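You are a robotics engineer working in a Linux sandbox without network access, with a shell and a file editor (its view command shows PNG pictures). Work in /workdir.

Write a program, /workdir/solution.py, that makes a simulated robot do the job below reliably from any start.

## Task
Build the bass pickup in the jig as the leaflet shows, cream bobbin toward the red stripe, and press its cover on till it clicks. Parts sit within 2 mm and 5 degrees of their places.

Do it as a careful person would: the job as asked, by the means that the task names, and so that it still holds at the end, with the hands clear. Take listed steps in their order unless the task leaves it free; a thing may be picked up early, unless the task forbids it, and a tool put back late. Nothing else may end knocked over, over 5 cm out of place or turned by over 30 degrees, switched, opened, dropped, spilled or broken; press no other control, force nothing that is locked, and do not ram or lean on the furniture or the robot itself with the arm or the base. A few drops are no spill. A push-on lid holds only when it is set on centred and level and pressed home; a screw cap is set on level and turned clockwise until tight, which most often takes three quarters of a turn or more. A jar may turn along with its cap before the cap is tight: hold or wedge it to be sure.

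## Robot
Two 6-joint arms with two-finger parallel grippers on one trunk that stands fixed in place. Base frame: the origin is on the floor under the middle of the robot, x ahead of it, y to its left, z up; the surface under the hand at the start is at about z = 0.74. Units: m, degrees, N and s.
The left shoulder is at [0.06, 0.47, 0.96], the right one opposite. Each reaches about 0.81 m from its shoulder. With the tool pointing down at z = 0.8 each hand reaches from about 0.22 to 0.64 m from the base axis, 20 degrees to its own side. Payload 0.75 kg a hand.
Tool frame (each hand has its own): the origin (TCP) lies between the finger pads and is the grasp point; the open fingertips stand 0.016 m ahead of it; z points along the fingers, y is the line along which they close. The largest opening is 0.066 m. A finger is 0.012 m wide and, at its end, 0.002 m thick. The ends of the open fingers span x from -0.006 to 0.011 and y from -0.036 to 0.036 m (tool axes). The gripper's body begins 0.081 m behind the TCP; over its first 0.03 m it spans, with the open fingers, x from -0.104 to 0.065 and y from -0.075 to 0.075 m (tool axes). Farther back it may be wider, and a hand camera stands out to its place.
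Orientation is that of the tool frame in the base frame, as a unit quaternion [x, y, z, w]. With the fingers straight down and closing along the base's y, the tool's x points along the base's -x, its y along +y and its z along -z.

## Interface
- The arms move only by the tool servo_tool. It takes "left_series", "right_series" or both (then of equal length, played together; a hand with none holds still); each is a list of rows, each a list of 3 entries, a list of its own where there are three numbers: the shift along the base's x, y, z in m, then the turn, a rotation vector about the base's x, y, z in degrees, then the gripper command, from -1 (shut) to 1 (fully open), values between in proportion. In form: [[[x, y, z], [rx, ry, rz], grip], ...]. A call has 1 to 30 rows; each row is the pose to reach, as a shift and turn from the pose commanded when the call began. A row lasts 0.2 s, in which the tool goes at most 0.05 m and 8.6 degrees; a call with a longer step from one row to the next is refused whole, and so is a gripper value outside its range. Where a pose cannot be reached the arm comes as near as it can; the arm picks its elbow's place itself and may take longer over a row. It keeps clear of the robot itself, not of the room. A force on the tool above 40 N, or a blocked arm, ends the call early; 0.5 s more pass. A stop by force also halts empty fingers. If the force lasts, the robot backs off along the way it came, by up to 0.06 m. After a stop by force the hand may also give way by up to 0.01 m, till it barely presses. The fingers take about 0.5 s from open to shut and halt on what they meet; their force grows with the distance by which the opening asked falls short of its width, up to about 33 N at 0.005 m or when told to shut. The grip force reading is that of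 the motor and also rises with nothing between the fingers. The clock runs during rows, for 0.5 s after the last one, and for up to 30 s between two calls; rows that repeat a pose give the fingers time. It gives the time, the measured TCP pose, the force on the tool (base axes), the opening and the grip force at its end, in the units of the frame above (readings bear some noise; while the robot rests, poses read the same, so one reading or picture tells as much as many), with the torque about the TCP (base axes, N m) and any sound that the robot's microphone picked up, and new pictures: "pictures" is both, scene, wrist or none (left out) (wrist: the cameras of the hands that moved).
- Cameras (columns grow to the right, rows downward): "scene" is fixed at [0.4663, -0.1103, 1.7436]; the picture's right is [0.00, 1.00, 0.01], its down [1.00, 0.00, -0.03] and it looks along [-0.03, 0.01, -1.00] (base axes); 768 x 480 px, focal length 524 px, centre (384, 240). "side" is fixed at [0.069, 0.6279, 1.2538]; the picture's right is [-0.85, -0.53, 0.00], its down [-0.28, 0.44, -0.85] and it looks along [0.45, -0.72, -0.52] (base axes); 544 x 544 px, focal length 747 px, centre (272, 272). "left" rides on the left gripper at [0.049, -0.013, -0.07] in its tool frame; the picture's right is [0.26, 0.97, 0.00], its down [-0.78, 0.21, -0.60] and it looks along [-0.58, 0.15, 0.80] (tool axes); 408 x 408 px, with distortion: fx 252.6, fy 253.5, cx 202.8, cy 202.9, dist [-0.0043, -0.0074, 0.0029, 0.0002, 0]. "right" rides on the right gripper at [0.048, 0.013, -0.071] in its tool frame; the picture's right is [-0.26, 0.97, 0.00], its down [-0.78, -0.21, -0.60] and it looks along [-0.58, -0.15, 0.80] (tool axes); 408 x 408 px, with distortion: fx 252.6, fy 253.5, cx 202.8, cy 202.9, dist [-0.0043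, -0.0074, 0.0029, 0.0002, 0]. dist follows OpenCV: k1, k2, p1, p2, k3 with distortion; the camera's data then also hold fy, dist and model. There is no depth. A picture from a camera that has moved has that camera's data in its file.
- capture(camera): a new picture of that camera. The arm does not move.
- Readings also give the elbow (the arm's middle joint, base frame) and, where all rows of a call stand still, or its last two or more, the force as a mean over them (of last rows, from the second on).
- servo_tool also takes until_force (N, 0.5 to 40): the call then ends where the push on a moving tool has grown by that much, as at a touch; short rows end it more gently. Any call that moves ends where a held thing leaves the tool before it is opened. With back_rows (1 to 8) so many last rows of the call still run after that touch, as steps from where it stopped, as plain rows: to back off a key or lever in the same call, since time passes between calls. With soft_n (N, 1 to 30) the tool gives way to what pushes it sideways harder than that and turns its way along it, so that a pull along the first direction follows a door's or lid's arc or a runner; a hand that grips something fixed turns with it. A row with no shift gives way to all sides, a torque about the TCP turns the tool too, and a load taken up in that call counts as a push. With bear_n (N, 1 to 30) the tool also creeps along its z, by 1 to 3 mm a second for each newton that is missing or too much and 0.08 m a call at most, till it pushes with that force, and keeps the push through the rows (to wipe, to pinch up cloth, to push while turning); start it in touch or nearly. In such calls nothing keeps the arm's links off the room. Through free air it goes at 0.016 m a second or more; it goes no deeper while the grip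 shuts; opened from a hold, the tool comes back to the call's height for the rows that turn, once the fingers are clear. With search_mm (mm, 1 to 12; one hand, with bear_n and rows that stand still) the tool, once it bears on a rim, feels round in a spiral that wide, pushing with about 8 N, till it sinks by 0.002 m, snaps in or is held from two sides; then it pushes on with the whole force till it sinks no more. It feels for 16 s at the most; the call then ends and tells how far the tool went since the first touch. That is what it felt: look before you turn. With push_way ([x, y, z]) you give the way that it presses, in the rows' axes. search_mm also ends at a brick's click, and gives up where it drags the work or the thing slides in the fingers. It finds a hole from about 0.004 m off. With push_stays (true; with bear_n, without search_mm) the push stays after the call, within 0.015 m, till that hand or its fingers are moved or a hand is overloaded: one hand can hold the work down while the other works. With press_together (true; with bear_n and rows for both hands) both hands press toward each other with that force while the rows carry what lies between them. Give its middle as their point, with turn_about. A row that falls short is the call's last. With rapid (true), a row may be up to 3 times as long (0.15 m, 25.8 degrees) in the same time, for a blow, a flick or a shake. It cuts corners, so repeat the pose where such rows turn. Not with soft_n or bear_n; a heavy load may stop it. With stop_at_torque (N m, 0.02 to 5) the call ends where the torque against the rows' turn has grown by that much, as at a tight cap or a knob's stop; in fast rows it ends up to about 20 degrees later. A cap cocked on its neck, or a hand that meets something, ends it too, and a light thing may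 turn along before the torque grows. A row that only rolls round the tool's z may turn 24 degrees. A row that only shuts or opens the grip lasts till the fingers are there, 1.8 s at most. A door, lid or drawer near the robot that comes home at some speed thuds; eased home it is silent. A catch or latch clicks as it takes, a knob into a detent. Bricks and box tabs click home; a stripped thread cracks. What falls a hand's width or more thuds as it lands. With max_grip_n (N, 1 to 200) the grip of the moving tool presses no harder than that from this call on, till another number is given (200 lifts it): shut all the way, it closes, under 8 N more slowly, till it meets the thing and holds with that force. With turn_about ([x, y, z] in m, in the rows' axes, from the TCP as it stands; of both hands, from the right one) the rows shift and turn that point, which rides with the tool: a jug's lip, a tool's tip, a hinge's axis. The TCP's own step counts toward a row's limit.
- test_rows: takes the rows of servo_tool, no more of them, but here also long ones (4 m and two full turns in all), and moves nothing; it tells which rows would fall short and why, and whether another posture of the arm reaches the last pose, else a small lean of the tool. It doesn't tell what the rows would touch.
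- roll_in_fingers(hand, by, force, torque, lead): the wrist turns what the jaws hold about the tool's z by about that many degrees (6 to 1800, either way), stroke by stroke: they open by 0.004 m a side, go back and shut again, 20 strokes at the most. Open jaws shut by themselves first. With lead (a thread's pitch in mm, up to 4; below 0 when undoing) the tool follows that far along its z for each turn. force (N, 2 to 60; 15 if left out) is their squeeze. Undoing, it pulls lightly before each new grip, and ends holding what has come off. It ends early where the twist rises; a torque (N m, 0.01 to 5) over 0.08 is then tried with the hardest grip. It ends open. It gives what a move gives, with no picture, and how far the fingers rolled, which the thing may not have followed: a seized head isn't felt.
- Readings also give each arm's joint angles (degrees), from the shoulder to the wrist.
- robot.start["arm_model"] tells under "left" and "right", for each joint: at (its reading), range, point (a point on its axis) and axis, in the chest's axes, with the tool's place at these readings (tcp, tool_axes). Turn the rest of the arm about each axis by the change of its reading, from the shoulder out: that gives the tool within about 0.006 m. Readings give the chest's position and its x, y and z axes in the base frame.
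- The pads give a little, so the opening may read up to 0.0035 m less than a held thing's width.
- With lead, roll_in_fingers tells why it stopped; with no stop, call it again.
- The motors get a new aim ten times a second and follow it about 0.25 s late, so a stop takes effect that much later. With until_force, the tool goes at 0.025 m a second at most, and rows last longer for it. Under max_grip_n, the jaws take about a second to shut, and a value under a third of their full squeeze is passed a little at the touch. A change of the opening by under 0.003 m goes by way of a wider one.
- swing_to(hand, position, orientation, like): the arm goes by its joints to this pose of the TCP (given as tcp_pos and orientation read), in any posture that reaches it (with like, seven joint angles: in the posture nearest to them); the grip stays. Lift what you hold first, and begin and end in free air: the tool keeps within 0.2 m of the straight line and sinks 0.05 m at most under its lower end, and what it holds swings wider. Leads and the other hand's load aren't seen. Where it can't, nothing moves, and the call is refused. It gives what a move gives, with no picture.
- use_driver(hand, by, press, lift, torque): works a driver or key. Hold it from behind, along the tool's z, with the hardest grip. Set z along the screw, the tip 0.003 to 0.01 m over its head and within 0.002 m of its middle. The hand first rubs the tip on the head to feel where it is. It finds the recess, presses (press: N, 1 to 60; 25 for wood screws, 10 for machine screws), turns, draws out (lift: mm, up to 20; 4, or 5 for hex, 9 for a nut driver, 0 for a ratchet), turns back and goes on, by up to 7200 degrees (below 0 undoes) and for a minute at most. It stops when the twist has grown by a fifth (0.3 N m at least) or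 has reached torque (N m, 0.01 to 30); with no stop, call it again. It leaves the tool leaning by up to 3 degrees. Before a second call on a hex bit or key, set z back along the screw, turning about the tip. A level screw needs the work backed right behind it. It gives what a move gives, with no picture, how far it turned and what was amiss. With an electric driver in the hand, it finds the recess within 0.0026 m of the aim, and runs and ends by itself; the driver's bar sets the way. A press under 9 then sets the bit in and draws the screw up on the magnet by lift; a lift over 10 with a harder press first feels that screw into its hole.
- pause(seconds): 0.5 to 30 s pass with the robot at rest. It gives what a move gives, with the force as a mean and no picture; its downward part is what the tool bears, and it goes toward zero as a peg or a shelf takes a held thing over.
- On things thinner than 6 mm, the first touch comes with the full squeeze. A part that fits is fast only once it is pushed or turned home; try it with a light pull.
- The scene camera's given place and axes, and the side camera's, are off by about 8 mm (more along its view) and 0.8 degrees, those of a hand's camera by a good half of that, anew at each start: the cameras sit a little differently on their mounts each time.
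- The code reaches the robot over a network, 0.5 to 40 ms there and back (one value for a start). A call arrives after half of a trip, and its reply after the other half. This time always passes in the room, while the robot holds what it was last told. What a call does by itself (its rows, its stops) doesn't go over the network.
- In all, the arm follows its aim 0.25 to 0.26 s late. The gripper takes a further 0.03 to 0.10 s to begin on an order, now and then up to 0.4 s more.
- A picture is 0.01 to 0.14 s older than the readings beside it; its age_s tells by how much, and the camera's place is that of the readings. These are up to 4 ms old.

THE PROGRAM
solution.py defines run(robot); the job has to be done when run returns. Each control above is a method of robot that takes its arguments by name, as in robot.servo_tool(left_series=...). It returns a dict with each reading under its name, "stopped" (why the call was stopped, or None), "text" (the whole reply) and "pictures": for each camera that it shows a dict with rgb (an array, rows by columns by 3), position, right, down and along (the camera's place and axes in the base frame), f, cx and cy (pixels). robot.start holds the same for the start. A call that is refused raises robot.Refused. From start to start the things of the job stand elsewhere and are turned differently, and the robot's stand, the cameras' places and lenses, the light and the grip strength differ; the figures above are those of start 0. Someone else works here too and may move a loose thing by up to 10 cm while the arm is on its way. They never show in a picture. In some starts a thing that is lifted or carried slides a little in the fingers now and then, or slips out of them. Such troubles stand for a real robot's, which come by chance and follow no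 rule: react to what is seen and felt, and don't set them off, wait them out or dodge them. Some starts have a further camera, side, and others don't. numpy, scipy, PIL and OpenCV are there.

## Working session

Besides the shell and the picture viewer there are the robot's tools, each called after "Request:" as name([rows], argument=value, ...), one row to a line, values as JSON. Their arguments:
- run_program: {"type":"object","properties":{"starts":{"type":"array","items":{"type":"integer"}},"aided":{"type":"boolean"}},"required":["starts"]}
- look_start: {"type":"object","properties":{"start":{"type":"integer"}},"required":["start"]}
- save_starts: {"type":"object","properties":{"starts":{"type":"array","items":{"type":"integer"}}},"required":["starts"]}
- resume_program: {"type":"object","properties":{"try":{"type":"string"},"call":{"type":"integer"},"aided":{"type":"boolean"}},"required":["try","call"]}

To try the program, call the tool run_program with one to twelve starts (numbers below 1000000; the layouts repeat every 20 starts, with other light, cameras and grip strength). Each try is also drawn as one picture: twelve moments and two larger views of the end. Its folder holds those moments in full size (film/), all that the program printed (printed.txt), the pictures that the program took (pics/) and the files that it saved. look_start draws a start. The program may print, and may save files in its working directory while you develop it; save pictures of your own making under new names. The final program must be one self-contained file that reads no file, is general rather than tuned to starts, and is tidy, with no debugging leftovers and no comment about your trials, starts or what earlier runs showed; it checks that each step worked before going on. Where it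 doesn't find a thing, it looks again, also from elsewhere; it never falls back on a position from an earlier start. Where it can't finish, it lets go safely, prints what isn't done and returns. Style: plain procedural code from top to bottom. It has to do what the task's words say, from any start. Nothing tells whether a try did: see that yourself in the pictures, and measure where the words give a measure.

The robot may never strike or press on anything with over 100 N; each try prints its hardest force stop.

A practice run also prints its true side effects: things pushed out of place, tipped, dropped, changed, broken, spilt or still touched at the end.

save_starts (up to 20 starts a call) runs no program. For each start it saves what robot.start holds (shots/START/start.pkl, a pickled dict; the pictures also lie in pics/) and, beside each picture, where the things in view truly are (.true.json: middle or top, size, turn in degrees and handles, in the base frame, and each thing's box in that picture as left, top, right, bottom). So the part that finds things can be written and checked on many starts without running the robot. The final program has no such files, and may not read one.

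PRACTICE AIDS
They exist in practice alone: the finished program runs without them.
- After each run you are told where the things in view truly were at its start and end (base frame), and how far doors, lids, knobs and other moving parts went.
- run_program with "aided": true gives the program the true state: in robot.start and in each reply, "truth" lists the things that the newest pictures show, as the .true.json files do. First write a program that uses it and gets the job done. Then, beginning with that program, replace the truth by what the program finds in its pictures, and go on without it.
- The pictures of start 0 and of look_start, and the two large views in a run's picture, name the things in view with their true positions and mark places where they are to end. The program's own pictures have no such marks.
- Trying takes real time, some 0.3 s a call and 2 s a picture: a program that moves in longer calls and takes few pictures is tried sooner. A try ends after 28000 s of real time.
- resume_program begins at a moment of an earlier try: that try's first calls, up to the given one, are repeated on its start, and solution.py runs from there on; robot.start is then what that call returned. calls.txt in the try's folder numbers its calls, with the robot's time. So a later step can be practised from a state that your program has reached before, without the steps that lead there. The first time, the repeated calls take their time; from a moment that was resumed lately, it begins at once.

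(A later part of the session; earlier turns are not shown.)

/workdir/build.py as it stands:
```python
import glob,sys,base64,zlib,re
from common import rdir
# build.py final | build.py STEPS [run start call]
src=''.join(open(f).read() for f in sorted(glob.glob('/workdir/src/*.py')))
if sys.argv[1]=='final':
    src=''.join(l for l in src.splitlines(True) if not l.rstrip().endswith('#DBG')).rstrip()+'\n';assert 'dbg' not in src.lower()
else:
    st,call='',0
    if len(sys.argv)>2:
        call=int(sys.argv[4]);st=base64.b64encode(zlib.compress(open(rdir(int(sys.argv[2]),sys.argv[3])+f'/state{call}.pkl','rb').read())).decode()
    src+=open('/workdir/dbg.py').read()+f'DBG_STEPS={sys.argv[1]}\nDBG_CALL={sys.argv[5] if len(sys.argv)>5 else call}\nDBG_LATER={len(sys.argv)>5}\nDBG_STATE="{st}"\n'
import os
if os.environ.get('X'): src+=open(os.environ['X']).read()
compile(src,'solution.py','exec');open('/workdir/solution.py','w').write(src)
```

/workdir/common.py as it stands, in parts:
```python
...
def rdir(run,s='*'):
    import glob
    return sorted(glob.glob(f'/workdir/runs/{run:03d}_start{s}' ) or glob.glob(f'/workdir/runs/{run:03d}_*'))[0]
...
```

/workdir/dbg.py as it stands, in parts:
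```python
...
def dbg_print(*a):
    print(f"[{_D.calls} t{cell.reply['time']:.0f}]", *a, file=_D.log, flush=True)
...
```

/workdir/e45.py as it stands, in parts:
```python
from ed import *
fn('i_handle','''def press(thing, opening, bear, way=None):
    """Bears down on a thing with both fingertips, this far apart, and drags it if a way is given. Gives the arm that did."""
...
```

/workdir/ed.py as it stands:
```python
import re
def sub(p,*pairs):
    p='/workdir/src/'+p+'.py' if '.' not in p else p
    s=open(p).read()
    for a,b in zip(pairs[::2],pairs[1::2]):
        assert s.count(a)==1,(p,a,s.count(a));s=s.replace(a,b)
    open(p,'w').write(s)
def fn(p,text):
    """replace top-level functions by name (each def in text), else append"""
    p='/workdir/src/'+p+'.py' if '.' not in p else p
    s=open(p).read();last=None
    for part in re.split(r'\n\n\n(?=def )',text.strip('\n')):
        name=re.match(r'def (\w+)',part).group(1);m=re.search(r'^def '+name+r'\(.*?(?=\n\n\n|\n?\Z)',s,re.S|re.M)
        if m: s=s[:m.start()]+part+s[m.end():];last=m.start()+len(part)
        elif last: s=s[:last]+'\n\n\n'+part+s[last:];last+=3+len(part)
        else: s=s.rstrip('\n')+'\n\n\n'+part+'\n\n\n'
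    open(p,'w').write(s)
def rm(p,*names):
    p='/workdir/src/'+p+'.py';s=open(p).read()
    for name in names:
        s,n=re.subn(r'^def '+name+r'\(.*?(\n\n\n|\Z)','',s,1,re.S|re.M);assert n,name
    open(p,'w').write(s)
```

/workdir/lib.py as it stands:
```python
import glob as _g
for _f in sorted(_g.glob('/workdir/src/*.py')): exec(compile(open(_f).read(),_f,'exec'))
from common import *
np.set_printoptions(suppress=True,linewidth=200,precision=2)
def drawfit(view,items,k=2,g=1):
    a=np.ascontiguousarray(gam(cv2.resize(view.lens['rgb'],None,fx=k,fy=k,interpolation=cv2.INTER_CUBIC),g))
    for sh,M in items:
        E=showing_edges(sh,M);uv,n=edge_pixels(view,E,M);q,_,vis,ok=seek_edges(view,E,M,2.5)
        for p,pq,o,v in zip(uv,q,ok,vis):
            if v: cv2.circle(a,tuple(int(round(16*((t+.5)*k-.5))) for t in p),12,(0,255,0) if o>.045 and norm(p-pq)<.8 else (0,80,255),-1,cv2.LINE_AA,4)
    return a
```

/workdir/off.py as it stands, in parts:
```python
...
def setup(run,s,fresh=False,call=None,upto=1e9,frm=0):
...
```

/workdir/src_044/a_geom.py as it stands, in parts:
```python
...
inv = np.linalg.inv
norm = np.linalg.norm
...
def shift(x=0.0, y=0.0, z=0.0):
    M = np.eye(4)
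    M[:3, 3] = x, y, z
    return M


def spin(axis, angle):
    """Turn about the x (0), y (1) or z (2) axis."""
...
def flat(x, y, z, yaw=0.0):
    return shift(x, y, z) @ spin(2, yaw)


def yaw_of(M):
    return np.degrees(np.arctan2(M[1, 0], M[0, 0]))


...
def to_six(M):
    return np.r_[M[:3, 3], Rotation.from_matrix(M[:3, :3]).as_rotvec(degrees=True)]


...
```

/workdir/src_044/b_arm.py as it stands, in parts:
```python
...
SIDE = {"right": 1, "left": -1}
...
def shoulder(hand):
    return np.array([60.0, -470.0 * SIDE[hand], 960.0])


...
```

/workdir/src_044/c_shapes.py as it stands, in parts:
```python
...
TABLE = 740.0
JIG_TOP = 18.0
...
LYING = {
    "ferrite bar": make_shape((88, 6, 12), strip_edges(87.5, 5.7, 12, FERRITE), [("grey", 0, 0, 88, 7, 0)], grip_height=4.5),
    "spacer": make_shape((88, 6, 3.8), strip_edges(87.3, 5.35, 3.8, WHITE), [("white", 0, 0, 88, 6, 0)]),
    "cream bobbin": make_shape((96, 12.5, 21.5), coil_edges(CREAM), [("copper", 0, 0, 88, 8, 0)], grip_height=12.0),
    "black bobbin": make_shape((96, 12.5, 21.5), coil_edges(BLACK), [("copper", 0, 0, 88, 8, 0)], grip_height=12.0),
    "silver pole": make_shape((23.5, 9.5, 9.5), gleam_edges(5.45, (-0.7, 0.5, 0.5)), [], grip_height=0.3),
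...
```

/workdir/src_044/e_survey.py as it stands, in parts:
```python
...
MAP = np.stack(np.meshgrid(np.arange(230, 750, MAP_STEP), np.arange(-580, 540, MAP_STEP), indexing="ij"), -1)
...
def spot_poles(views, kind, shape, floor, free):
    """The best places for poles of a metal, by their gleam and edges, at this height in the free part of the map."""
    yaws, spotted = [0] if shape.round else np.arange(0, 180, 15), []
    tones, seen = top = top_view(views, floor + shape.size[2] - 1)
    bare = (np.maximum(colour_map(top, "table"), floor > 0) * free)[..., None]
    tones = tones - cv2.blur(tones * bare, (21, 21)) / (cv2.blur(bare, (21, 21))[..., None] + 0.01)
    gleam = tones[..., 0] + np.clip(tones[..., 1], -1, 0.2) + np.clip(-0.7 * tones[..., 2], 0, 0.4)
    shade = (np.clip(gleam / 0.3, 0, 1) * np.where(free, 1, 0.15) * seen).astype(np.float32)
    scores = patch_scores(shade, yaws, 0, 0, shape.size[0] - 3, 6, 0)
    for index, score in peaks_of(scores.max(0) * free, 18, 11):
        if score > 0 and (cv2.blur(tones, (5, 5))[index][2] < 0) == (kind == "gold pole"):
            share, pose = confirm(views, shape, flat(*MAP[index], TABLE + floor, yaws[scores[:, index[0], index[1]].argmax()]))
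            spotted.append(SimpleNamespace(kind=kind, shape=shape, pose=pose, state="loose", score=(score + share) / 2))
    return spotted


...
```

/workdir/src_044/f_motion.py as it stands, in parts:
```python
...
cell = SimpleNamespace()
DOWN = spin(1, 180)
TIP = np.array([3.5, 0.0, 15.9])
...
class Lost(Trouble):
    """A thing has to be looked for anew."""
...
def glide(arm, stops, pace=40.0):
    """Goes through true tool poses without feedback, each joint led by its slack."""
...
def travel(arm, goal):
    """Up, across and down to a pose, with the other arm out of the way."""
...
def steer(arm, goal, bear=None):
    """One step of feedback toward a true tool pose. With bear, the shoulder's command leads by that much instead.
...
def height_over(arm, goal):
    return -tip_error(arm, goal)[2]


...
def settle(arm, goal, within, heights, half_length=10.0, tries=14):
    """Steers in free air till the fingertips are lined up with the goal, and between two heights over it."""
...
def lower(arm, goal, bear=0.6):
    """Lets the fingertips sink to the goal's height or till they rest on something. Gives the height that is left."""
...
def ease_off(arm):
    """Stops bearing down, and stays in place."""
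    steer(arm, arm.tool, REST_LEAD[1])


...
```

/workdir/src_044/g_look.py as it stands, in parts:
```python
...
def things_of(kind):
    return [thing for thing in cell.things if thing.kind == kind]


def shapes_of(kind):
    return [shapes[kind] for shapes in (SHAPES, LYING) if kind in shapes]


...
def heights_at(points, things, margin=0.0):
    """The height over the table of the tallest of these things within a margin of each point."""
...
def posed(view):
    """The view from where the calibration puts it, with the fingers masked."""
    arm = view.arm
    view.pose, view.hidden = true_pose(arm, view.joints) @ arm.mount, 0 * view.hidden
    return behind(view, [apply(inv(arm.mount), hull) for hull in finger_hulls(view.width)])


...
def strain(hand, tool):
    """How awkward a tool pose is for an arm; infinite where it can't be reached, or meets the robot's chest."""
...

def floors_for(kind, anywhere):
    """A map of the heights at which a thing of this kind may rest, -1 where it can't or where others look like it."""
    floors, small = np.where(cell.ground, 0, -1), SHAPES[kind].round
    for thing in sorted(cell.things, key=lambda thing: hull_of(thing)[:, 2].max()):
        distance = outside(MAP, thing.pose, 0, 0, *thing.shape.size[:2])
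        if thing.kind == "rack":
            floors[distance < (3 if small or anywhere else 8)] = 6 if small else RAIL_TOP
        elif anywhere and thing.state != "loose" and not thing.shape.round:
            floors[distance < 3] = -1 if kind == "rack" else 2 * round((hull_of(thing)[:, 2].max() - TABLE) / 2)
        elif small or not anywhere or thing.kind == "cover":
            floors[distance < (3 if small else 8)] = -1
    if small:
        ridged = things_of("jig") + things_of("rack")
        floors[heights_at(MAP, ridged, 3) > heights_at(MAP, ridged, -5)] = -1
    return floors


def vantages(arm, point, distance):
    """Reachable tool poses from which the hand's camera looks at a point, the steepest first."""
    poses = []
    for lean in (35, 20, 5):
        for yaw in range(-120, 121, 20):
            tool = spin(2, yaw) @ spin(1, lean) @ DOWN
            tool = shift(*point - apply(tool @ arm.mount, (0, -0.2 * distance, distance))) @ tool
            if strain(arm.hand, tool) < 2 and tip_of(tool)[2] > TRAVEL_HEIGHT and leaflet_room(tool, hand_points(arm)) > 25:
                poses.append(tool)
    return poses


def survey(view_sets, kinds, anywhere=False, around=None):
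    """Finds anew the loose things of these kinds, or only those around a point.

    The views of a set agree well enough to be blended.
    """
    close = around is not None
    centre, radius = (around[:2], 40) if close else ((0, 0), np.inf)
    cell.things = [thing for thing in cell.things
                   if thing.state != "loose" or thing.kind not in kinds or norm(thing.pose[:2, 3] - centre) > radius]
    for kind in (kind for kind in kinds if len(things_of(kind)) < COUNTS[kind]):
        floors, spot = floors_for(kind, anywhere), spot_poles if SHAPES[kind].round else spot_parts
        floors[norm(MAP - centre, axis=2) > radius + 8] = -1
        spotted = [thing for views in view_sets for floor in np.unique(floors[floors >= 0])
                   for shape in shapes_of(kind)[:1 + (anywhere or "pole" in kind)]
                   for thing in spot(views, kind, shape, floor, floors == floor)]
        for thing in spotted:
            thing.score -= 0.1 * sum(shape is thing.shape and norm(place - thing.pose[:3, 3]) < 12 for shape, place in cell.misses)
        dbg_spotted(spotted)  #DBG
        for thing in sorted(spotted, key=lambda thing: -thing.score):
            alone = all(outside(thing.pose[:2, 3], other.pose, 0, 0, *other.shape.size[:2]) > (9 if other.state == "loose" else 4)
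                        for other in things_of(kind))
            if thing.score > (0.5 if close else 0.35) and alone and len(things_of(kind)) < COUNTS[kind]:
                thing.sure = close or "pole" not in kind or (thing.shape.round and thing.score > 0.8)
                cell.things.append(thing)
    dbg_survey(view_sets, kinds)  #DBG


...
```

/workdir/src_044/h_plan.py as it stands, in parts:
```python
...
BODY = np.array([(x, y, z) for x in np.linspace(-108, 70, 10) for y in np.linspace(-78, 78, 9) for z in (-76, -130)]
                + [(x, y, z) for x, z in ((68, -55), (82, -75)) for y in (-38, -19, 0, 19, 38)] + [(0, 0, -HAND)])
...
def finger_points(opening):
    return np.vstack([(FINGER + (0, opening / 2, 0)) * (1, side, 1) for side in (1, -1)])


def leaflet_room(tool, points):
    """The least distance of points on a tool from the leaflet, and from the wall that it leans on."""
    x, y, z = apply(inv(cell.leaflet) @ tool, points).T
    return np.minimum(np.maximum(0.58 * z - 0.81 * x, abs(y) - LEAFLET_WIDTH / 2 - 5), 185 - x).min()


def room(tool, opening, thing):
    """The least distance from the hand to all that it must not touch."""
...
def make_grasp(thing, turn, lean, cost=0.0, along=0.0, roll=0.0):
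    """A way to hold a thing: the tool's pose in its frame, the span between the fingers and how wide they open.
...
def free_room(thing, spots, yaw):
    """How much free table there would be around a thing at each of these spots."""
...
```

```bash
cd /workdir && cat > t83.py <<'E'
from off import *
import lib
class Done(Exception): pass
for run,s,call,pose in((44,152,934,flat(594,-48,TABLE,90)),(41,119,None,flat(595,-10,TABLE,89))):
    V=setup(run,s,call=call or max(int(f.split('state')[-1][:-4]) for f in glob.glob(rdir(run,s)+'/state*')),upto=0)
    print(to_six(cell.leaflet).round(1), to_six(inv(cell.leaflet)@pose).round(1),to_six(things_of('jig')[0].pose).round())
    thing=SimpleNamespace(kind='silver pole',shape=LYING['silver pole'],pose=pose,state='loose');cell.troubles=1
    top = thing.pose @ shift(z=thing.shape.solids[0][4] - thing.shape.grip_height)
    rows=[]
    for turn in range(0,360,15):
      for lean in range(-40,41,5):
        g=top@make_grasp(thing,turn,lean).pose
        for hand in SIDE:
            s=strain(hand,g)
            if s<np.inf: rows.append((round(room(g,1,thing),1),hand,turn,lean,round(s,1),round(leaflet_room(g,BODY),1),round(leaflet_room(g,finger_points(1)),1)))
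    for r in sorted(rows,key=lambda r:-r[0])[:8]: print(*r)
E
sed -i '1i import glob' t83.py; python t83.py
```

```text
[598.  -36.  740.    0.    0.    0.5] [ -4.1 -12.    0.    0.    0.   89.5] [478. -36. 740.  -0.   0.  90.]
6.7 right 150 35 0.0 21.1 8.7
6.7 right 330 -35 0.0 20.9 8.7
6.6 right 330 -40 0.0 17.6 8.7
6.4 right 285 -35 0.0 45.2 8.4
6.4 right 315 -35 0.0 24.7 8.4
6.3 right 300 -35 0.0 32.9 8.3
6.2 right 150 30 0.2 16.5 8.2
6.2 right 330 -30 0.5 13.5 8.2
[600.  -76.  740.    0.    0.   -1.6] [-6.9 65.8  0.   0.   0.  90.6] [477. -41. 740.  -0.   0.  90.]
5.4 right 300 -40 0.0 44.8 11.1
5.3 right 315 -40 0.1 35.3 11.2
5.3 right 330 -40 0.2 17.6 10.8
1.5 right 120 35 0.4 43.7 10.5
-7.0 right 120 40 0.0 50.1 11.1
-7.0 right 135 40 0.3 38.0 11.2
-7.0 right 150 40 0.0 14.6 10.8
```

```bash
cd /workdir && cat > x_nomiss.py <<'E'
_gb2 = get_bearings
def get_bearings():
    _gb2(); cell.misses = []
E
python - <<'E'
import pickle
from off import *
setup(44,152,call=1291,upto=0);print(len(cell.built))
E
tail -1 runs/044_start152/calls.txt; X=x_nomiss.py python build.py 11 44 152 1291
```

```text
10
1291 1817.4 s servo_tool
```

Request:
resume_program(try="044_start152", call=1291)

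```text
start 152: the program ran to its end; ended at 2696 s after 580 calls; force stops 1, the hardest at 40 N; side effects: none; picture: runs/046_start152/film.png
truly, at the start (base frame, m): pickup base plate middle [0.359, -0.125, 0.748], turned 159.0 degrees; ferrite bar middle [0.398, -0.257, 0.757], turned -81.0 degrees; spacer strip middle [0.433, -0.251, 0.757], turned -81.0 degrees; spacer strip middle [0.463, -0.246, 0.757], turned -81.0 degrees; cream bobbin middle [0.602, 0.27, 0.746], turned 118.0 degrees; gold pole piece middle [0.505, 0.22, 0.752], turned -166.0 degrees; gold pole piece middle [0.445, 0.275, 0.752], turned -112.0 degrees; gold pole piece middle [0.556, 0.117, 0.752], turned 95.0 degrees; gold pole piece middle [0.309, 0.198, 0.752], turned 127.0 degrees; gold pole piece middle [0.292, 0.08, 0.752], turned 12.0 degrees; black bobbin middle [0.336, -0.001, 0.746], turned -43.0 degrees; silver pole piece middle [0.549, 0.154, 0.752], turned 57.0 degrees; silver pole piece middle [0.459, 0.102, 0.752], turned -45.0 degrees; silver pole piece middle [0.377, 0.298, 0.752], turned 158.0 degrees; silver pole piece middle [0.543, 0.073, 0.752], turned -161.0 degrees; silver pole piece middle [0.458, 0.136, 0.752], turned -171.0 degrees
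truly, at the end (base frame, m): pickup base plate middle [0.477, -0.04, 0.766], turned 90.0 degrees; ferrite bar middle [0.477, -0.04, 0.763], turned 90.0 degrees; spacer strip middle [0.459, -0.04, 0.763], turned 90.0 degrees; spacer strip middle [0.495, -0.04, 0.763], turned -90.0 degrees; cream bobbin middle [0.466, -0.041, 0.773], turned 90.0 degrees; gold pole piece middle [0.505, 0.22, 0.752], turned -166.0 degrees; gold pole piece middle [0.445, 0.275, 0.752], turned -112.0 degrees; gold pole piece middle [0.556, 0.117, 0.752], turned 95.0 degrees; gold pole piece middle [0.309, 0.198, 0.752], turned 127.0 degrees; gold pole piece middle [0.292, 0.08, 0.752], turned 12.0 degrees; black bobbin middle [0.488, -0.04, 0.773], turned -89.0 degrees; silver pole piece middle [0.488, -0.04, 0.772], turned 69.0 degrees; silver pole piece middle [0.488, -0.074, 0.772], turned -136.0 degrees; silver pole piece middle [0.488, -0.023, 0.772], turned -170.0 degrees; silver pole piece middle [0.596, -0.051, 0.745], turned -1.0 degrees; silver pole piece middle [0.488, -0.057, 0.772], turned 66.0 degrees
Trying again: no loose silver pole is in sight.
Trying again: no hand can get at the silver pole.
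Trying again: no hand can get at the silver pole.
Trying again: the right arm stopped in row 4 (right hand): the force on the tool passed its limit at 40 N (the readings are from after the stop).
Trying again: something is in the way of the silver pole.
Trying again: no loose silver pole is in sight.
Trying again: no loose silver pole is in sight.
Trying again: no loose silver pole is in sight.
Trying again: no loose silver pole is in sight.
Trying again: no loose silver pole is in sight.
Trying again: no loose silver pole is in sight.
Trying again: no loose silver pole is in sight.
Giving up: the silver pole couldn't be put in. Not done: silver pole, gold pole, gold pole, gold pole, gold pole, gold pole, cover
```

```bash
cd /workdir && grep -v "#[0-9]* survey\| own " runs/046_start152/log.txt | head -64 | cut -c1-210
```

```text
[1300 t1828] spotted si26(453,-11)0.37 si40(474,-32)0.33 Lsi40(489,-62)0.30 Lsi40(489,-46)0.29 Lsi40(489,-30)0.28 si26(455,-62)0.24 si26(501,-10)0.15 si40(498,-55)0.10 Lsi40(491,3)0.10
[1300 t1828] survey
[1300 t1828] TROUBLE no loose silver pole is in sight
[1339 t1881] spotted Lsi0(593,-50)0.72 Lsi40(498,-11)0.64 Lsi0(603,-355)0.55 Lsi0(560,-407)0.54 Lsi0(592,-369)0.51 Lsi0(580,-383)0.51 Lsi0(570,-395)0.50 Lsi0(549,-420)0.50 si20(443,-12)0.47
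[1339 t1881] survey rack-0(392,-256,9):0.86 Lsilv0(593,-50,91):0.72
[1346 t1898] spotted Lsi0(594,-48)0.52 Lsi0(593,-35)0.20 Lsi0(593,-60)0.17 si0(552,-34)0.07 si0(574,-40)0.06 Lsi0(552,-32)0.06 si0(552,-64)0.05 Lsi0(560,-62)0.04 Lsi0(574,-32)0.04
[1346 t1898] survey Lsilv-0(594,-48,91):0.52
[1346 t1898] TROUBLE no hand can get at the silver pole
[1386 t1955] spotted Lsi0(593,-51)0.72 Lsi0(572,-393)0.57 Lsi0(562,-405)0.57 Lsi0(550,-419)0.55 Lsi0(582,-381)0.55 Lsi0(594,-367)0.55 Lsi0(604,-355)0.52 Lsi40(458,-12)0.48 Lsi20(517,-50)0.47
[1386 t1955] survey rack-0(392,-256,9):0.90 Lsilv-0(593,-51,90):0.72
[1393 t1973] spotted Lsi0(594,-48)0.55 si0(593,-58)0.25 Lsi0(593,-35)0.24 si0(593,-45)0.21 Lsi0(593,-60)0.19 si0(552,-38)0.07 si0(574,-38)0.07 Lsi0(552,-32)0.05 si0(570,-12)0.04
[1393 t1973] survey Lsilv-0(594,-48,91):0.55
[1393 t1973] NEARLEAF 3.2 [593.98 -47.71 764.  ] 1
[1398 t1991]   st [ 2.98  3.58  6.27  0.86 -0.74  0.3 ] z9.5 lead [ 0.39 -0.4 ] Fz 2.8
[1399 t1992]   st [ 1.76  0.62  5.82  0.08 -0.24 -0.07] z9.9 lead [-2.75 -0.36] Fz -3.1
[1400 t1992]   st [ 1.82  0.5   5.64  0.1  -0.22 -0.15] z10.1 lead [-3.   -0.37] Fz -3.0
[1401 t1993]   st [ 1.47  1.07  5.31  0.25 -0.14 -0.14] z10.4 lead [-3.17 -0.37] Fz -3.0
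[1402 t1994]   st [ 1.33  1.14  4.86  0.3  -0.08 -0.17] z10.9 lead [-3.33 -0.37] Fz -3.5
[1403 t1994]   st [ 1.3   1.14  4.5   0.1  -0.24  0.3 ] z11.3 lead [-3.45 -0.38] Fz -2.9
[1404 t1995]   st [ 0.14  0.18 -0.28 -0.04  0.14  0.04] z16.0 lead [-3.55 -0.35] Fz -4.1
[1405 t1996]   st [-0.3  -0.48 -1.24 -0.06 -0.05  0.11] z15.8 lead [-0.35 -0.35] Fz 1.0
[1406 t1997]   st [ 0.47 -0.15  1.05  0.1  -0.21  0.08] z13.2 lead [-0.1  -0.34] Fz 2.6
[1407 t1997]   st [ 1.36  0.8   2.88  0.32 -0.49  0.1 ] z8.8 lead [-0.09 -0.34] Fz 2.9
[1408 t1998]   st [ 1.    0.33  0.28  0.25 -0.42  0.07] z7.1 lead [-0.08 -0.34] Fz 5.5
[1409 t1999]   st [ 0.02  0.15 -1.46  0.16 -0.11 -0.  ] z7.0 lead [-0.07 -0.28] Fz 3.7
[1410 t2000]   st [-1.14 -0.39 -1.83  0.03  0.29  0.11] z7.4 lead [ 0.18 -0.29] Fz 6.4
[1411 t2000]   st [-1.05 -0.63 -1.1  -0.02  0.37  0.1 ] z7.0 lead [ 0.3  -0.28] Fz 10.2
[1412 t2001]   st [-0.78 -0.73 -1.32  0.03  0.34  0.09] z6.8 lead [ 0.3  -0.32] Fz 9.6
[1412 t2001] pressed -5.216878789033672 [-22.98 -19.28] [  0.    -0.    12.   -31.29  18.07 116.78]
[1413 t2002]   st [-1.24 -2.7   0.83  0.11  0.56 -0.2 ] z5.9 lead [0.3  1.37] Fz 14.5
[1414 t2003]   st [ 1.19 -4.67  1.79 -0.27  0.56 -0.6 ] z4.2 lead [0.3  2.74] Fz 15.2
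[1415 t2003]   st [ 0.05 -6.5   0.38 -0.16  0.28 -0.51] z3.8 lead [0.3  1.31] Fz 12.7
[1416 t2004]   st [ 2.17 -7.92  2.17 -0.57  0.4  -0.6 ] z1.6 lead [0.3  3.47] Fz 15.6
[1417 t2005]   st [ 0.1  -9.59 -0.25 -0.91  0.8  -0.64] z1.9 lead [0.3  2.54] Fz 10.7
[1418 t2006]   st [ 0.25 -8.2   0.11 -0.78  0.62 -0.37] z1.7 lead [0.3  3.07] Fz 12.1
[1419 t2006]   st [ 0.23 -6.92  0.09 -0.73  0.5  -0.35] z1.7 lead [0.3  2.97] Fz 11.6
[1420 t2007]   st [ 0.06 -5.96  0.12 -0.68  0.48 -0.41] z1.5 lead [0.3  2.81] Fz 12.1
[1421 t2008]   st [-1.07 -5.99 -0.17 -0.52  0.3  -0.36] z1.7 lead [0.3  2.05] Fz 10.3
[1422 t2008]   st [-1.01 -4.91 -0.16 -0.83  0.84 -0.44] z1.9 lead [0.3  3.45] Fz 12.8
[1423 t2009]   st [ 0.5   0.86  0.18  0.27 -0.16 -0.09] z1.7 lead [-1.15  0.39] Fz 3.5
[1423 t2009] NEARLEAF 6.6 [571.51 -62.94 766.69] 1
[1424 t2011] TROUBLE no hand can get at the silver pole
[1463 t2061] spotted Lsi40(498,-11)0.63 si20(443,-12)0.59 Lsi0(573,-390)0.57 Lsi0(582,-381)0.56 Lsi0(593,-366)0.56 Lsi0(603,-355)0.54 Lsi12(333,160)0.51 Lsi0(561,-405)0.51 Lsi0(550,-419)0.51
[1463 t2061] survey rack-0(392,-256,9):0.90 Lsilv40(498,-11,90):0.63
[1473 t2080] spotted Lsi40(491,11)0.61 Lsi40(462,-6)0.47 si40(496,4)0.45 si40(464,-3)0.37 Lsi20(519,-44)0.31 Lsi40(489,-30)0.30 Lsi0(540,-24)0.29 Lsi0(540,2)0.28 si0(540,-28)0.27
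[1473 t2080] survey Lsilv40(491,11,0):0.61
[1473 t2080] MARK silver pole
[1473 t2080] plan silver pole 2.6 right [-13.   0.  14. -59.   0. 170.] [350.   5. 751.  62.  62. -74.] True
[1478 t2094] #47 locate silver pole 35/40 [ -6.1    8.34 -17.03  21.2    0.03   0.46]
[1480 t2097]   st [-5.16  4.86 -4.75 -0.21  0.07  0.41] z42.9 lead [ 0.63 -1.5 ] Fz 9.2
[1481 t2098]   st [-6.13  4.69 -4.85  0.01  0.17  0.43] z43.0 lead [ 0.67 -1.32] Fz 9.4
[1482 t2098]   st [-6.73  4.59 -4.88 -0.17  0.39  0.66] z43.1 lead [ 0.7  -0.44] Fz 11.0
[1483 t2099]   st [-6.63  4.58 -4.59 -0.1   0.43  0.59] z42.8 lead [ 0.82 -0.43] Fz 11.6
[1484 t2100]   st [-6.75  4.4  -4.55 -0.07  0.59  0.56] z42.7 lead [ 0.96 -0.44] Fz 14.9
[1485 t2100]   st [-6.71  4.28 -4.45  0.04  0.64  0.4 ] z42.6 lead [ 1.08 -0.43] Fz 16.0
[1486 t2101]   st [-6.49  4.47 -4.37  0.37  0.48  0.11] z42.6 lead [-1.15 -0.43] Fz 7.1
[1487 t2102]   st [-6.35  4.48 -4.42  0.29  0.34  0.19] z42.6 lead [-1.15 -0.4 ] Fz 4.8
[1488 t2103]   st [-6.36  4.47 -4.52  0.24  0.33  0.24] z42.7 lead [-1.15 -0.39] Fz 4.3
[1489 t2103]   st [-6.59  4.46 -4.44  0.07  0.38  0.46] z42.6 lead [ 1.26 -0.4 ] Fz 15.0
[1490 t2104]   st [-6.58  4.43 -4.46  0.26  0.43  0.36] z42.6 lead [-1.15 -0.4 ] Fz 5.2
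[1491 t2105]   st [-6.35  4.44 -4.6   0.15  0.34  0.56] z42.8 lead [-1.15 -0.37] Fz 5.6
[1492 t2106]   st [-6.52  4.25 -4.39  0.19  0.53  0.53] z42.6 lead [ 1.29 -0.37] Fz 16.8
[1493 t2106]   st [-6.53  4.17 -4.38  0.12  0.43  0.61] z42.6 lead [-1.15 -0.37] Fz 7.0
[1494 t2108] TEXT stopped in row 4 (right hand): the force on the tool passed its limit at 40 N (the readings are from after the stop); the commanded pose is now the measured one ['stopped in row 4 (right hand)
```

```bash
cd /workdir && cat > e46.py <<'E'
from ed import *
fn('i_handle','''def bear_on(thing, stances, opening, bear):
    """Bears down on a thing with both fingertips, this far apart. Gives the arm that does, and its goal.

    Each stance to choose from has a cost, a shift from the middle of the thing's top, and a turn.
    """
    top = thing.pose @ shift(z=thing.shape.solids[0][4] - thing.shape.grip_height)
    goals = [(cost + abs(lean) / 3, shift(*aside) @ top @ make_grasp(thing, turn, lean).pose)
             for cost, aside, turn in stances for lean in (0, 5, -5, 10, -10, 20, -20, 30, -30, 40, -40)]
    ways = [(cost + strain(hand, goal), arm, goal) for cost, goal in goals if room(goal, opening, thing) > 1.5
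            for hand, arm in cell.arms.items()]
    cost, arm, goal = min(ways, key=lambda way: way[0], default=(np.inf, None, None))
    if cost == np.inf:
        raise Lost(f"no hand can press on the {thing.kind}")
    arm.opening = opening
    travel(arm, shift(z=25) @ goal)
    glide(arm, [shift(z=10) @ goal], 5)
    settle(arm, goal, 0.6, (1.5, 6))
    lower(arm, shift(z=-20) @ goal, bear)
    dbg_print("pressed", height_over(arm, goal), to_six(inv(thing.pose) @ goal @ shift(*TIP) @ DOWN))  #DBG
    return arm, goal


def lift_off(arm):
    ease_off(arm)
    glide(arm, [shift(z=25) @ arm.tool], 5)


def press(thing, opening, bear):
    """Presses a part home. Gives the arm that did."""
    arm, _ = bear_on(thing, [(0, (0, 0), turn) for turn in (0, 180)], opening, bear)
    lift_off(arm)
    return arm


def drag_clear(thing):
    """Drags a thing that no grasp can get at toward more room and into reach, best from just behind its middle."""
    ways = np.array([spin(2, turn)[:2, 0] for turn in range(0, 360, 20)])
    spots = thing.pose[:2, 3] + 30 * ways
    nearest = np.min([norm(spots - shoulder(hand)[:2], axis=1) for hand in SIDE], 0)
    way = ways[np.argmax(np.minimum(free_room(thing, spots, yaw_of(thing.pose)), 20) - np.maximum(nearest - 600, 0) / 2)]
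    stances = [(30 * abs(share) - 3 * back, share * thing.shape.size[0] * thing.pose[:2, 0] - back * way, turn)
               for turn in range(0, 360, 30) for share in (0, -0.35, 0.35) for back in (7, 5, 0)]
    arm, goal = bear_on(thing, stances, 1, 0.3)
    for distance in range(3, 31, 3):
        steer(arm, shift(*distance * way, height_over(arm, goal)) @ goal, 0.3)
    lift_off(arm)
''')
s=open('src/i_handle.py').read();print(re.findall(r'^def (\w+)',s,re.M))
sub('g_look','''        ridged = things_of("jig") + things_of("rack")
        floors[heights_at(MAP, ridged, 3) > heights_at(MAP, ridged, -5)] = -1
''','''        ridges = heights_at(MAP, things_of("jig") + things_of("rack") + cell.built, 3)
        floors[ridges > cv2.erode(ridges, cv2.getStructuringElement(cv2.MORPH_ELLIPSE, (9, 9))) + 1] = -1
''')
E
python e46.py; cat t72.py
```

```text
['levelled', 'fit_rings', 'locate', 'seek_part', 'showing_part', 'track', 'measure_hold', 'measure_slide', 'overlook', 'inspect', 'holds', 'check_grip', 'pick', 'let_go', 'set_down', 'aim', 'insert', 'press', 'drag_clear', 'supports', 'underside', 'resting', 'bear_on', 'lift_off']
from off import *
import lib
src=open('src/e_survey.py').read();src=src[src.index('def spot_poles'):src.index('def spot_leaflet')].replace('state="loose",','state="loose",a=score,b=share,')
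exec(src,vars(lib))
def show(sp):
    sp=sorted(sp,key=lambda t:-t.score)
    f=lambda t:f"{'*' if norm(t.pose[:2,3]-P)<9 else ''}{'L' if not t.shape.round else 'o'}{t.pose[2,3]-740:.0f}({t.pose[0,3]:.0f},{t.pose[1,3]:.0f}){t.a:.2f}+{t.b:.2f}"
    print('   ',*[f(t) for i,t in enumerate(sp) if i<4 or norm(t.pose[:2,3]-P)<9])
lib.dbg_spotted=show
for run,s,call,A,kind,P in ((41,101,1313,(261,276,291,306),'silver pole',(461,-55)),(41,115,2534,(376,392,408),'gold pole',(476,-21)),(41,112,2243,(413,430,446),'gold pole',(398,-5))):
  print(run,s,kind)
  for a in A:
    V=setup(run,s,call=call,upto=a+11,frm=a)
    survey([[posed(v) for v in V.values()]],[kind],anywhere=True)
    del V
```

```bash
cd /workdir && python - <<'E'
import re
p='src/i_handle.py';s=open(p).read()
i=s.index('def bear_on');blk=s[i:].rstrip('\n')+'\n\n\n';s=s[:i]
s=s.replace('def press(',blk+'def press(');open(p,'w').write(s)
E
python build.py 17 && cat > t84.py <<'E'
from off import *
import lib,sys
src=open('src/e_survey.py').read();src=src[src.index('def spot_poles'):src.index('def spot_leaflet')].replace('state="loose",','state="loose",a=score,b=share,')
if 'C' in sys.argv[1]: src=src.replace('np.where(free, 1, 0.15)','np.where(cv2.dilate(free.astype(np.uint8), np.ones((5, 5))), 1, 0.15)')
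exec(src,vars(lib))
if 'A' in sys.argv[1]:
    src=open('src_044/g_look.py').read();exec(src[src.index('def floors_for'):src.index('def vantages')],vars(lib))
def show(sp):
    sp=sorted(sp,key=lambda t:-t.score)
    f=lambda t:f"{'*' if norm(t.pose[:2,3]-P)<9 else ''}{'L' if not t.shape.round else 'o'}{t.pose[2,3]-740:.0f}({t.pose[0,3]:.0f},{t.pose[1,3]:.0f}){t.a:.2f}+{t.b:.2f}"
    print('   ',*[f(t) for i,t in enumerate(sp) if i<3 or norm(t.pose[:2,3]-P)<9 and not t.shape.round],flush=True)
lib.dbg_spotted=show
for run,s,call,A,kind,P in ((41,101,1313,(261,-273,276),'silver pole',(461,-55)),(41,115,2534,(376,-388,392),'gold pole',(476,-21)),(41,112,2243,(413,-425,430),'gold pole',(398,-5)),(44,148,1433,(327,-339),'gold pole',(448,-107)),(46,152,1473,(32,-44),'silver pole',(595,-50))):
  print(run,s,kind)
  for a in A:
    V=setup(run,s,call=call,upto=abs(a)+(11 if a>0 else 2),frm=abs(a))
    survey([[posed(v) for v in V.values()]],[kind],anywhere=True)
    del V
E
(python t84.py A > A.txt 2>&1 &) ; python t84.py B > B.txt 2>&1; python t84.py C > C.txt 2>&1; cat A.txt B.txt C.txt
```

```text
41 101 silver pole
    L-0(309,-167)0.54+0.65 L-0(405,-132)0.39+0.74 L-0(310,-139)0.55+0.57 *L38(465,-54)0.51+0.35 *L26(454,-54)0.03+0.29
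    o38(455,-88)0.96+0.58 o38(454,-77)0.63+0.58 L-0(411,-128)0.44+0.72 *L38(466,-49)0.00+0.47 *L38(453,-51)0.01+0.40
    L-0(311,-137)0.56+0.74 o38(491,-33)0.31+0.91 L-0(310,-165)0.55+0.67 *L38(465,-55)0.50+0.30 *L26(455,-57)0.03+0.18
41 115 gold pole
    *L38(474,-22)0.60+0.73 L38(467,49)0.76+0.43 L18(439,26)0.78+0.36
    o6(462,-143)0.81+0.76 o6(440,-148)0.83+0.58 L18(508,20)0.64+0.67 *L38(475,-28)0.20+0.42 *L38(475,-17)0.30+0.21
    *L38(476,-21)0.59+0.76 L38(459,57)0.74+0.40 L38(468,48)0.67+0.46 *L38(474,-13)0.29+0.33
41 112 gold pole
    *L0(398,-4)0.92+0.84 L40(463,-84)0.85+0.32 o-0(404,13)0.75+0.39
    o6(484,-241)0.71+0.79 o-0(475,-180)0.70+0.67 L0(470,-199)0.51+0.80 *L-0(398,-2)0.78+0.48
    *L-0(397,-4)0.93+0.84 L40(465,-84)0.76+0.37 L18(445,-52)0.76+0.33
44 148 gold pole
    *L18(449,-107)0.55+0.93 *o18(454,-114)0.83+0.41 L40(472,-135)0.79+0.35
    *L18(447,-107)0.47+0.70 o0(342,23)0.80+0.35 L18(453,-74)0.80+0.33
46 152 silver pole
    L40(498,-11)0.58+0.68 o20(443,-12)0.79+0.39 L-0(573,-390)0.44+0.70 *L0(596,-47)0.27+0.85
    L40(491,11)0.61+0.61 *o0(591,-55)0.76+0.30 o-0(587,-40)0.74+0.32 *L0(594,-48)0.28+0.58
41 101 silver pole
    L-0(309,-167)0.54+0.65 L-0(405,-132)0.39+0.74 L-0(310,-139)0.55+0.57
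    L-0(411,-128)0.44+0.72 L0(419,-168)0.59+0.43 L0(372,-127)0.55+0.47 *L38(466,-49)0.00+0.47
    L-0(311,-137)0.56+0.74 o38(491,-33)0.32+0.91 L-0(310,-165)0.55+0.67 *L38(463,-55)0.47+0.72
41 115 gold pole
    *L38(474,-22)0.47+0.72 L18(439,26)0.78+0.36 L38(467,47)0.69+0.44
    o6(462,-143)0.81+0.76 o6(440,-148)0.83+0.58 L18(508,20)0.64+0.67 *L38(472,-21)0.51+0.39
    *L38(476,-21)0.43+0.78 L18(439,-6)0.79+0.33 L18(440,26)0.78+0.29
41 112 gold pole
    *L0(398,-4)0.92+0.84 o-0(404,13)0.75+0.39 o-0(394,-16)0.70+0.43
    o6(484,-241)0.70+0.79 o-0(475,-180)0.70+0.67 L0(470,-199)0.51+0.80 *L-0(398,-2)0.78+0.48
    *L-0(397,-4)0.93+0.84 L18(445,-52)0.76+0.33 L18(446,-20)0.76+0.33
44 148 gold pole
    *L18(449,-107)0.55+0.93 *o18(454,-114)0.83+0.41 L18(454,-74)0.80+0.33
    *L18(447,-107)0.47+0.70 o0(342,23)0.80+0.35 L18(453,-74)0.80+0.33
46 152 silver pole
    o20(443,-12)0.79+0.39 L-0(573,-390)0.44+0.70 L-0(582,-381)0.43+0.70 *L0(596,-47)0.27+0.85
    *o0(591,-55)0.76+0.30 o-0(587,-40)0.74+0.32 o6(461,-255)0.77+0.21 *L0(594,-48)0.28+0.58
41 101 silver pole
    o38(490,-33)0.92+0.48 L-0(309,-167)0.74+0.65 L-0(310,-139)0.72+0.57 *L38(467,-60)0.52+0.62
    L18(445,-83)0.72+0.81 L0(420,-139)0.65+0.76 L0(414,-129)0.64+0.67 *L38(463,-49)0.00+0.23
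    o38(491,-33)0.87+0.91 L-0(311,-137)0.72+0.74 L-0(310,-165)0.73+0.67 *L38(465,-55)0.49+0.30
41 115 gold pole
    L38(467,47)0.65+0.42 L-0(389,133)0.58+0.47 L-0(339,133)0.57+0.47 *L38(480,-20)0.03+0.47
    o6(440,-148)0.83+0.58 L18(508,20)0.64+0.67 L18(507,8)0.57+0.67 *L38(477,-15)0.28+0.20
    L-0(390,133)0.57+0.49 L38(468,48)0.58+0.46 L18(439,-10)0.70+0.33 *L38(477,-21)0.07+0.28
41 112 gold pole
    *L0(398,-4)0.92+0.84 o40(462,-61)0.61+0.57 o-0(404,13)0.75+0.39
    o6(484,-241)0.90+0.79 L0(470,-199)0.80+0.80 o-0(475,-180)0.70+0.67 *L-0(398,-2)0.78+0.48
    *L-0(397,-4)0.93+0.84 o40(467,-28)0.83+0.21 o-0(402,12)0.73+0.28
44 148 gold pole
    *L18(449,-107)0.63+0.93 *o18(454,-114)0.76+0.41 o40(472,-80)0.54+0.49
    o40(492,-81)0.69+0.67 *L18(447,-107)0.58+0.70 L0(453,1)0.80+0.47
46 152 silver pole
    *L-0(595,-49)0.55+0.85 L-0(575,-389)0.64+0.70 L-0(586,-375)0.62+0.70
    *L0(594,-48)0.56+0.58 L40(461,-72)0.66+0.37 o6(461,-255)0.77+0.21
```

```bash
cd /workdir && cat > e47.py <<'E'
from ed import *
sub('g_look','''                   for shape in shapes_of(kind)[:1 + (anywhere or "pole" in kind)]
                   for thing in spot(views, kind, shape, floor, floors == floor)]
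''','''                   for shape in shapes_of(kind)[:1 + (anywhere or "pole" in kind)] if floor < JIG_TOP + 4 or not shape.round
                   for thing in spot(views, kind, shape, floor, floors == floor) if thing.score > (0.5 if close else 0.35)]
''','''            if thing.score > (0.5 if close else 0.35) and alone and len''','''            if alone and len''')
E
python e47.py; grep -n "JIG_TOP =" src/*.py;  X=x_nomiss.py python build.py 11 44 152 1291
```

```text
src/c_shapes.py:4:JIG_TOP = 18.0
```

Request:
resume_program(try="044_start152", call=1291)

```text
start 152: the program ran to its end; ended at 2584 s after 547 calls; force stops 0; side effects: none; picture: runs/047_start152/film.png
truly, at the start (base frame, m): pickup base plate middle [0.359, -0.125, 0.748], turned 159.0 degrees; ferrite bar middle [0.398, -0.257, 0.757], turned -81.0 degrees; spacer strip middle [0.433, -0.251, 0.757], turned -81.0 degrees; spacer strip middle [0.463, -0.246, 0.757], turned -81.0 degrees; cream bobbin middle [0.602, 0.27, 0.746], turned 118.0 degrees; gold pole piece middle [0.505, 0.22, 0.752], turned -166.0 degrees; gold pole piece middle [0.445, 0.275, 0.752], turned -112.0 degrees; gold pole piece middle [0.556, 0.117, 0.752], turned 95.0 degrees; gold pole piece middle [0.309, 0.198, 0.752], turned 127.0 degrees; gold pole piece middle [0.292, 0.08, 0.752], turned 12.0 degrees; black bobbin middle [0.336, -0.001, 0.746], turned -43.0 degrees; silver pole piece middle [0.549, 0.154, 0.752], turned 57.0 degrees; silver pole piece middle [0.459, 0.102, 0.752], turned -45.0 degrees; silver pole piece middle [0.377, 0.298, 0.752], turned 158.0 degrees; silver pole piece middle [0.543, 0.073, 0.752], turned -161.0 degrees; silver pole piece middle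 [0.458, 0.136, 0.752], turned -171.0 degrees
truly, at the end (base frame, m): pickup base plate middle [0.477, -0.04, 0.766], turned 90.0 degrees; spacer strip middle [0.459, -0.04, 0.763], turned 90.0 degrees; cream bobbin middle [0.466, -0.041, 0.773], turned 90.0 degrees; gold pole piece middle [0.505, 0.22, 0.752], turned -166.0 degrees; gold pole piece middle [0.445, 0.275, 0.752], turned -112.0 degrees; gold pole piece middle [0.556, 0.117, 0.752], turned 95.0 degrees; gold pole piece middle [0.309, 0.198, 0.752], turned 127.0 degrees; gold pole piece middle [0.292, 0.08, 0.752], turned 12.0 degrees; black bobbin middle [0.488, -0.04, 0.773], turned -90.0 degrees; silver pole piece middle [0.488, -0.04, 0.772], turned 68.0 degrees; silver pole piece middle [0.488, -0.074, 0.772], turned -135.0 degrees; silver pole piece middle [0.488, -0.023, 0.772], turned -171.0 degrees; silver pole piece middle [0.488, -0.006, 0.772], turned 107.0 degrees; silver pole piece middle [0.488, -0.057, 0.772], turned 65.0 degrees; pickup cover middle [0.553, -0.375, 0.75], turned 50.0 degrees; blue plug middle [0.208, -0.555, 0.747], turned 179.0 degrees
Trying again: no loose silver pole is in sight.
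Trying again: no hand can get at the silver pole.
Trying again: no hand can get at the silver pole.
Trying again: no hand can get at the silver pole.
Trying again: no loose silver pole is in sight.
Trying again: no loose silver pole is in sight.
Trying again: no hand can get at the silver pole.
The pickup is built, and its cover has clicked on.
```

```bash
cd /workdir && grep -v "#[0-9]* survey\| own \|spotted" runs/047_start152/log.txt | head -50 | cut -c1-150
```

```text
[1300 t1828] survey
[1300 t1828] TROUBLE no loose silver pole is in sight
[1339 t1882] survey rack-0(392,-256,9):0.87 Lsilv0(593,-50,90):0.73
[1346 t1901] survey Lsilv-0(594,-48,89):0.56
[1346 t1901] TROUBLE no hand can get at the silver pole
[1386 t1958] survey rack-0(392,-256,9):0.90 Lsilv-0(594,-51,90):0.66
[1393 t1976] survey Lsilv-0(594,-48,90):0.55
[1393 t1976] NEARLEAF -3.1 [599.41 -43.4  777.  ] 1
[1394 t1982] NEARLEAF -12.9 [599.41 -43.4  762.  ] 1
[1396 t1983]   st [-0.6  -0.32 -5.14 -0.15  0.15  0.02] z20.9 lead [-1.15 -1.71] Fz 0.6
[1397 t1984]   st [ 0.05  0.06 -0.75 -0.07  0.03 -0.02] z16.5 lead [ 0.33 -0.31] Fz 1.7
[1398 t1985]   st [-0.31 -0.13 -0.56  0.03 -0.06 -0.04] z15.6 lead [-0.35 -0.35] Fz 0.6
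[1399 t1985]   st [ 1.09  0.46  1.5   0.25 -0.46 -0.12] z12.6 lead [-0.34 -0.4 ] Fz 2.4
[1400 t1986]   st [-0.94  0.01 -1.51 -0.01  0.11  0.04] z12.6 lead [-0.33 -0.37] Fz 0.6
[1401 t1987]   st [-0.29  0.11  0.28  0.08 -0.02  0.  ] z10.8 lead [-0.08 -0.41] Fz 2.8
[1402 t1988]   st [-0.37  0.13 -1.42  0.08 -0.01  0.01] z10.7 lead [-0.07 -0.4 ] Fz 4.2
[1403 t1988]   st [-0.59  0.05 -1.5   0.04  0.04  0.05] z10.7 lead [ 0.18 -0.4 ] Fz 5.3
[1404 t1989]   st [-1.31  0.01 -1.26 -0.05  0.23  0.15] z10.5 lead [ 0.3 -0.4] Fz 3.0
[1404 t1989] pressed -1.5295529694816423 [  4.46  -5.4   12.   -39.    10.45 145.55]
[1405 t1990]   st [ 0.5   1.06  9.08  0.06 -0.4   0.06] z1.4 lead [0.3 2.5] Fz 12.9
[1406 t1990]   st [-1.78 -0.85 -0.16 -0.32  0.17  0.05] z1.6 lead [0.3  2.35] Fz 16.6
[1407 t1991]   st [-3.81 -2.55 -0.26 -0.81  0.63  0.1 ] z1.8 lead [0.3  2.87] Fz 13.8
[1408 t1992]   st [-5.76 -4.09  0.01 -0.97  0.86  0.31] z1.8 lead [0.3  3.21] Fz 12.0
[1409 t1993]   st [-5.07 -3.55 -0.15 -0.8   0.94  0.55] z2.0 lead [0.3  4.06] Fz 13.1
[1410 t1994]   st [-3.95 -2.98  0.16 -0.48  0.7   0.24] z1.8 lead [0.3  3.39] Fz 11.7
[1411 t1994]   st [-3.37 -2.48  0.09 -0.71  0.54  0.46] z1.7 lead [0.3  3.47] Fz 12.0
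[1412 t1995]   st [-3.08 -2.59 -0.28 -0.53  0.4   0.38] z2.0 lead [0.3  2.94] Fz 9.9
[1413 t1996]   st [-2.41 -1.75  0.31 -0.16  0.3   0.16] z1.7 lead [0.3  3.26] Fz 12.1
[1414 t1996]   st [-2.56 -2.11 -0.3  -0.09  0.38  0.09] z2.0 lead [0.3  3.29] Fz 12.6
[1415 t1997]   st [ 1.13  0.72  0.39  0.11 -0.34 -0.11] z1.6 lead [-1.15  0.47] Fz 3.7
[1415 t1997] NEARLEAF -7.4 [577.86 -61.29 766.59] 1
[1416 t1999] TROUBLE no hand can get at the silver pole
[1416 t1999] NEARLEAF 3.5 [572.02 -65.58 805.  ] 1
[1457 t2060] survey rack-0(392,-256,9):0.91 Lsilv-0(531,-51,90):0.88
[1464 t2077] survey Lsilv-0(534,-50,89):0.89
[1467 t2084]   st [ 0.59  0.33 -2.09  0.03  0.02  0.21] z17.0 lead [-1.15 -0.4 ] Fz 0.9
[1468 t2085]   st [ 0.2   0.15 -2.19 -0.02  0.29 -0.22] z17.2 lead [-1.15 -0.38] Fz 0.9
[1469 t2086]   st [-0.84 -0.47 -2.72 -0.2   0.47  0.07] z17.7 lead [-1.15 -0.38] Fz 0.8
[1470 t2086]   st [0.55 0.71 2.63 0.11 0.05 0.06] z12.3 lead [ 0.17 -0.38] Fz 2.5
[1471 t2087]   st [ 0.88  0.7   2.57  0.16 -0.05 -0.01] z12.4 lead [-2.64 -0.37] Fz -1.7
[1472 t2088]   st [-0.29 -0.24 -0.5   0.01  0.11 -0.12] z15.5 lead [-2.78 -0.31] Fz -1.5
[1473 t2088]   st [-0.02  0.11  2.45  0.22 -0.11 -0.04] z11.5 lead [-0.35  0.86] Fz 1.7
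[1474 t2089]   st [ 0.19  0.19  0.38  0.19 -0.19 -0.05] z9.6 lead [-0.34 -0.21] Fz 2.0
[1475 t2090]   st [-0.36 -0.14 -1.33  0.14 -0.13 -0.05] z9.5 lead [-0.33 -0.21] Fz 5.6
[1476 t2091]   st [-0.76 -0.38 -1.47  0.12 -0.1  -0.09] z9.4 lead [-0.08 -0.13] Fz 6.9
[1477 t2091]   st [-1.48 -0.71 -1.21 -0.26  0.07  0.09] z9.1 lead [0.17 1.01] Fz 14.1
[1478 t2092]   st [-1.03 -0.81 -1.53 -0.29 -0.07  0.1 ] z9.2 lead [ 0.3  -0.05] Fz 12.0
[1478 t2092] pressed -2.043178833871366 [  6.02   3.57  11.21 -31.26   0.   177.27]
[1479 t2093]   st [ 2.14 -3.72  0.52 -0.4  -0.41  0.17] z8.6 lead [0.3  0.94] Fz 15.3
[1480 t2094]   st [ 2.7  -2.65  3.89  0.22 -0.69  0.12] z4.8 lead [ 0.3  -0.02] Fz 5.0
```

```bash
cd /workdir && N=$(ls runs/044_start148/ | grep state | sed 's/state//;s/.pkl//' | sort -n | tail -1); echo $N; X=x_nomiss.py python build.py 17 44 148 1433
```

```text
1858
```

Request:
resume_program(try="044_start148", call=1433)

```text
start 148: the program ran to its end; ended at 2427 s after 408 calls; force stops 0; side effects: none; picture: runs/048_start148/film.png
truly, at the start (base frame, m): pickup base plate middle [0.399, -0.167, 0.748], turned -63.0 degrees; ferrite bar middle [0.388, -0.309, 0.757], turned -82.0 degrees; spacer strip middle [0.422, -0.304, 0.757], turned -82.0 degrees; spacer strip middle [0.453, -0.3, 0.757], turned -82.0 degrees; cream bobbin middle [0.555, -0.071, 0.746], turned -102.0 degrees; gold pole piece middle [0.287, -0.071, 0.752], turned 87.0 degrees; gold pole piece middle [0.388, -0.081, 0.752], turned 41.0 degrees; gold pole piece middle [0.392, -0.048, 0.752], turned 81.0 degrees; gold pole piece middle [0.561, 0.019, 0.752], turned -175.0 degrees; gold pole piece middle [0.438, 0.116, 0.752], turned -66.0 degrees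; black bobbin middle [0.513, 0.164, 0.746], turned 9.0 degrees; silver pole piece middle [0.447, 0.056, 0.752], turned -71.0 degrees; silver pole piece middle [0.349, -0.05, 0.752], turned -173.0 degrees; silver pole piece middle [0.567, 0.105, 0.752], turned -170.0 degrees; silver pole piece middle [0.305, -0.031, 0.752], turned -5.0 degrees; silver pole piece middle [0.393, 0.211, 0.745], turned 0.0 degrees
truly, at the end (base frame, m): pickup base plate middle [0.477, -0.089, 0.766], turned 90.0 degrees; ferrite bar middle [0.477, -0.089, 0.763], turned -90.0 degrees; spacer strip middle [0.459, -0.09, 0.763], turned 90.0 degrees; spacer strip middle [0.496, -0.09, 0.763], turned 90.0 degrees; cream bobbin middle [0.467, -0.09, 0.773], turned -90.0 degrees; gold pole piece middle [0.466, -0.072, 0.772], turned 129.0 degrees; gold pole piece middle [0.466, -0.056, 0.772], turned -117.0 degrees; gold pole piece middle [0.466, -0.09, 0.772], turned -90.0 degrees; gold pole piece middle [0.466, -0.124, 0.772], turned -163.0 degrees; gold pole piece middle [0.466, -0.106, 0.772], turned -127.0 degrees; black bobbin middle [0.488, -0.09, 0.773], turned 90.0 degrees; silver pole piece middle [0.488, -0.107, 0.772], turned -162.0 degrees; silver pole piece middle [0.488, -0.123, 0.772], turned -112.0 degrees; silver pole piece middle [0.488, -0.072, 0.772], turned 109.0 degrees; silver pole piece middle [0.488, -0.089, 0.772], turned -167.0 degrees; pickup cover middle [0.477, -0.089, 0.771], turned -90.0 degrees
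Trying again: the fingers didn't close on the gold pole as they should.
Trying again: something is in the way of the gold pole.
Trying again: the gold pole isn't where it was.
Trying again: the gold pole isn't where it was.
Trying again: no loose gold pole is in sight.
The pickup is built, and its cover has clicked on.
```

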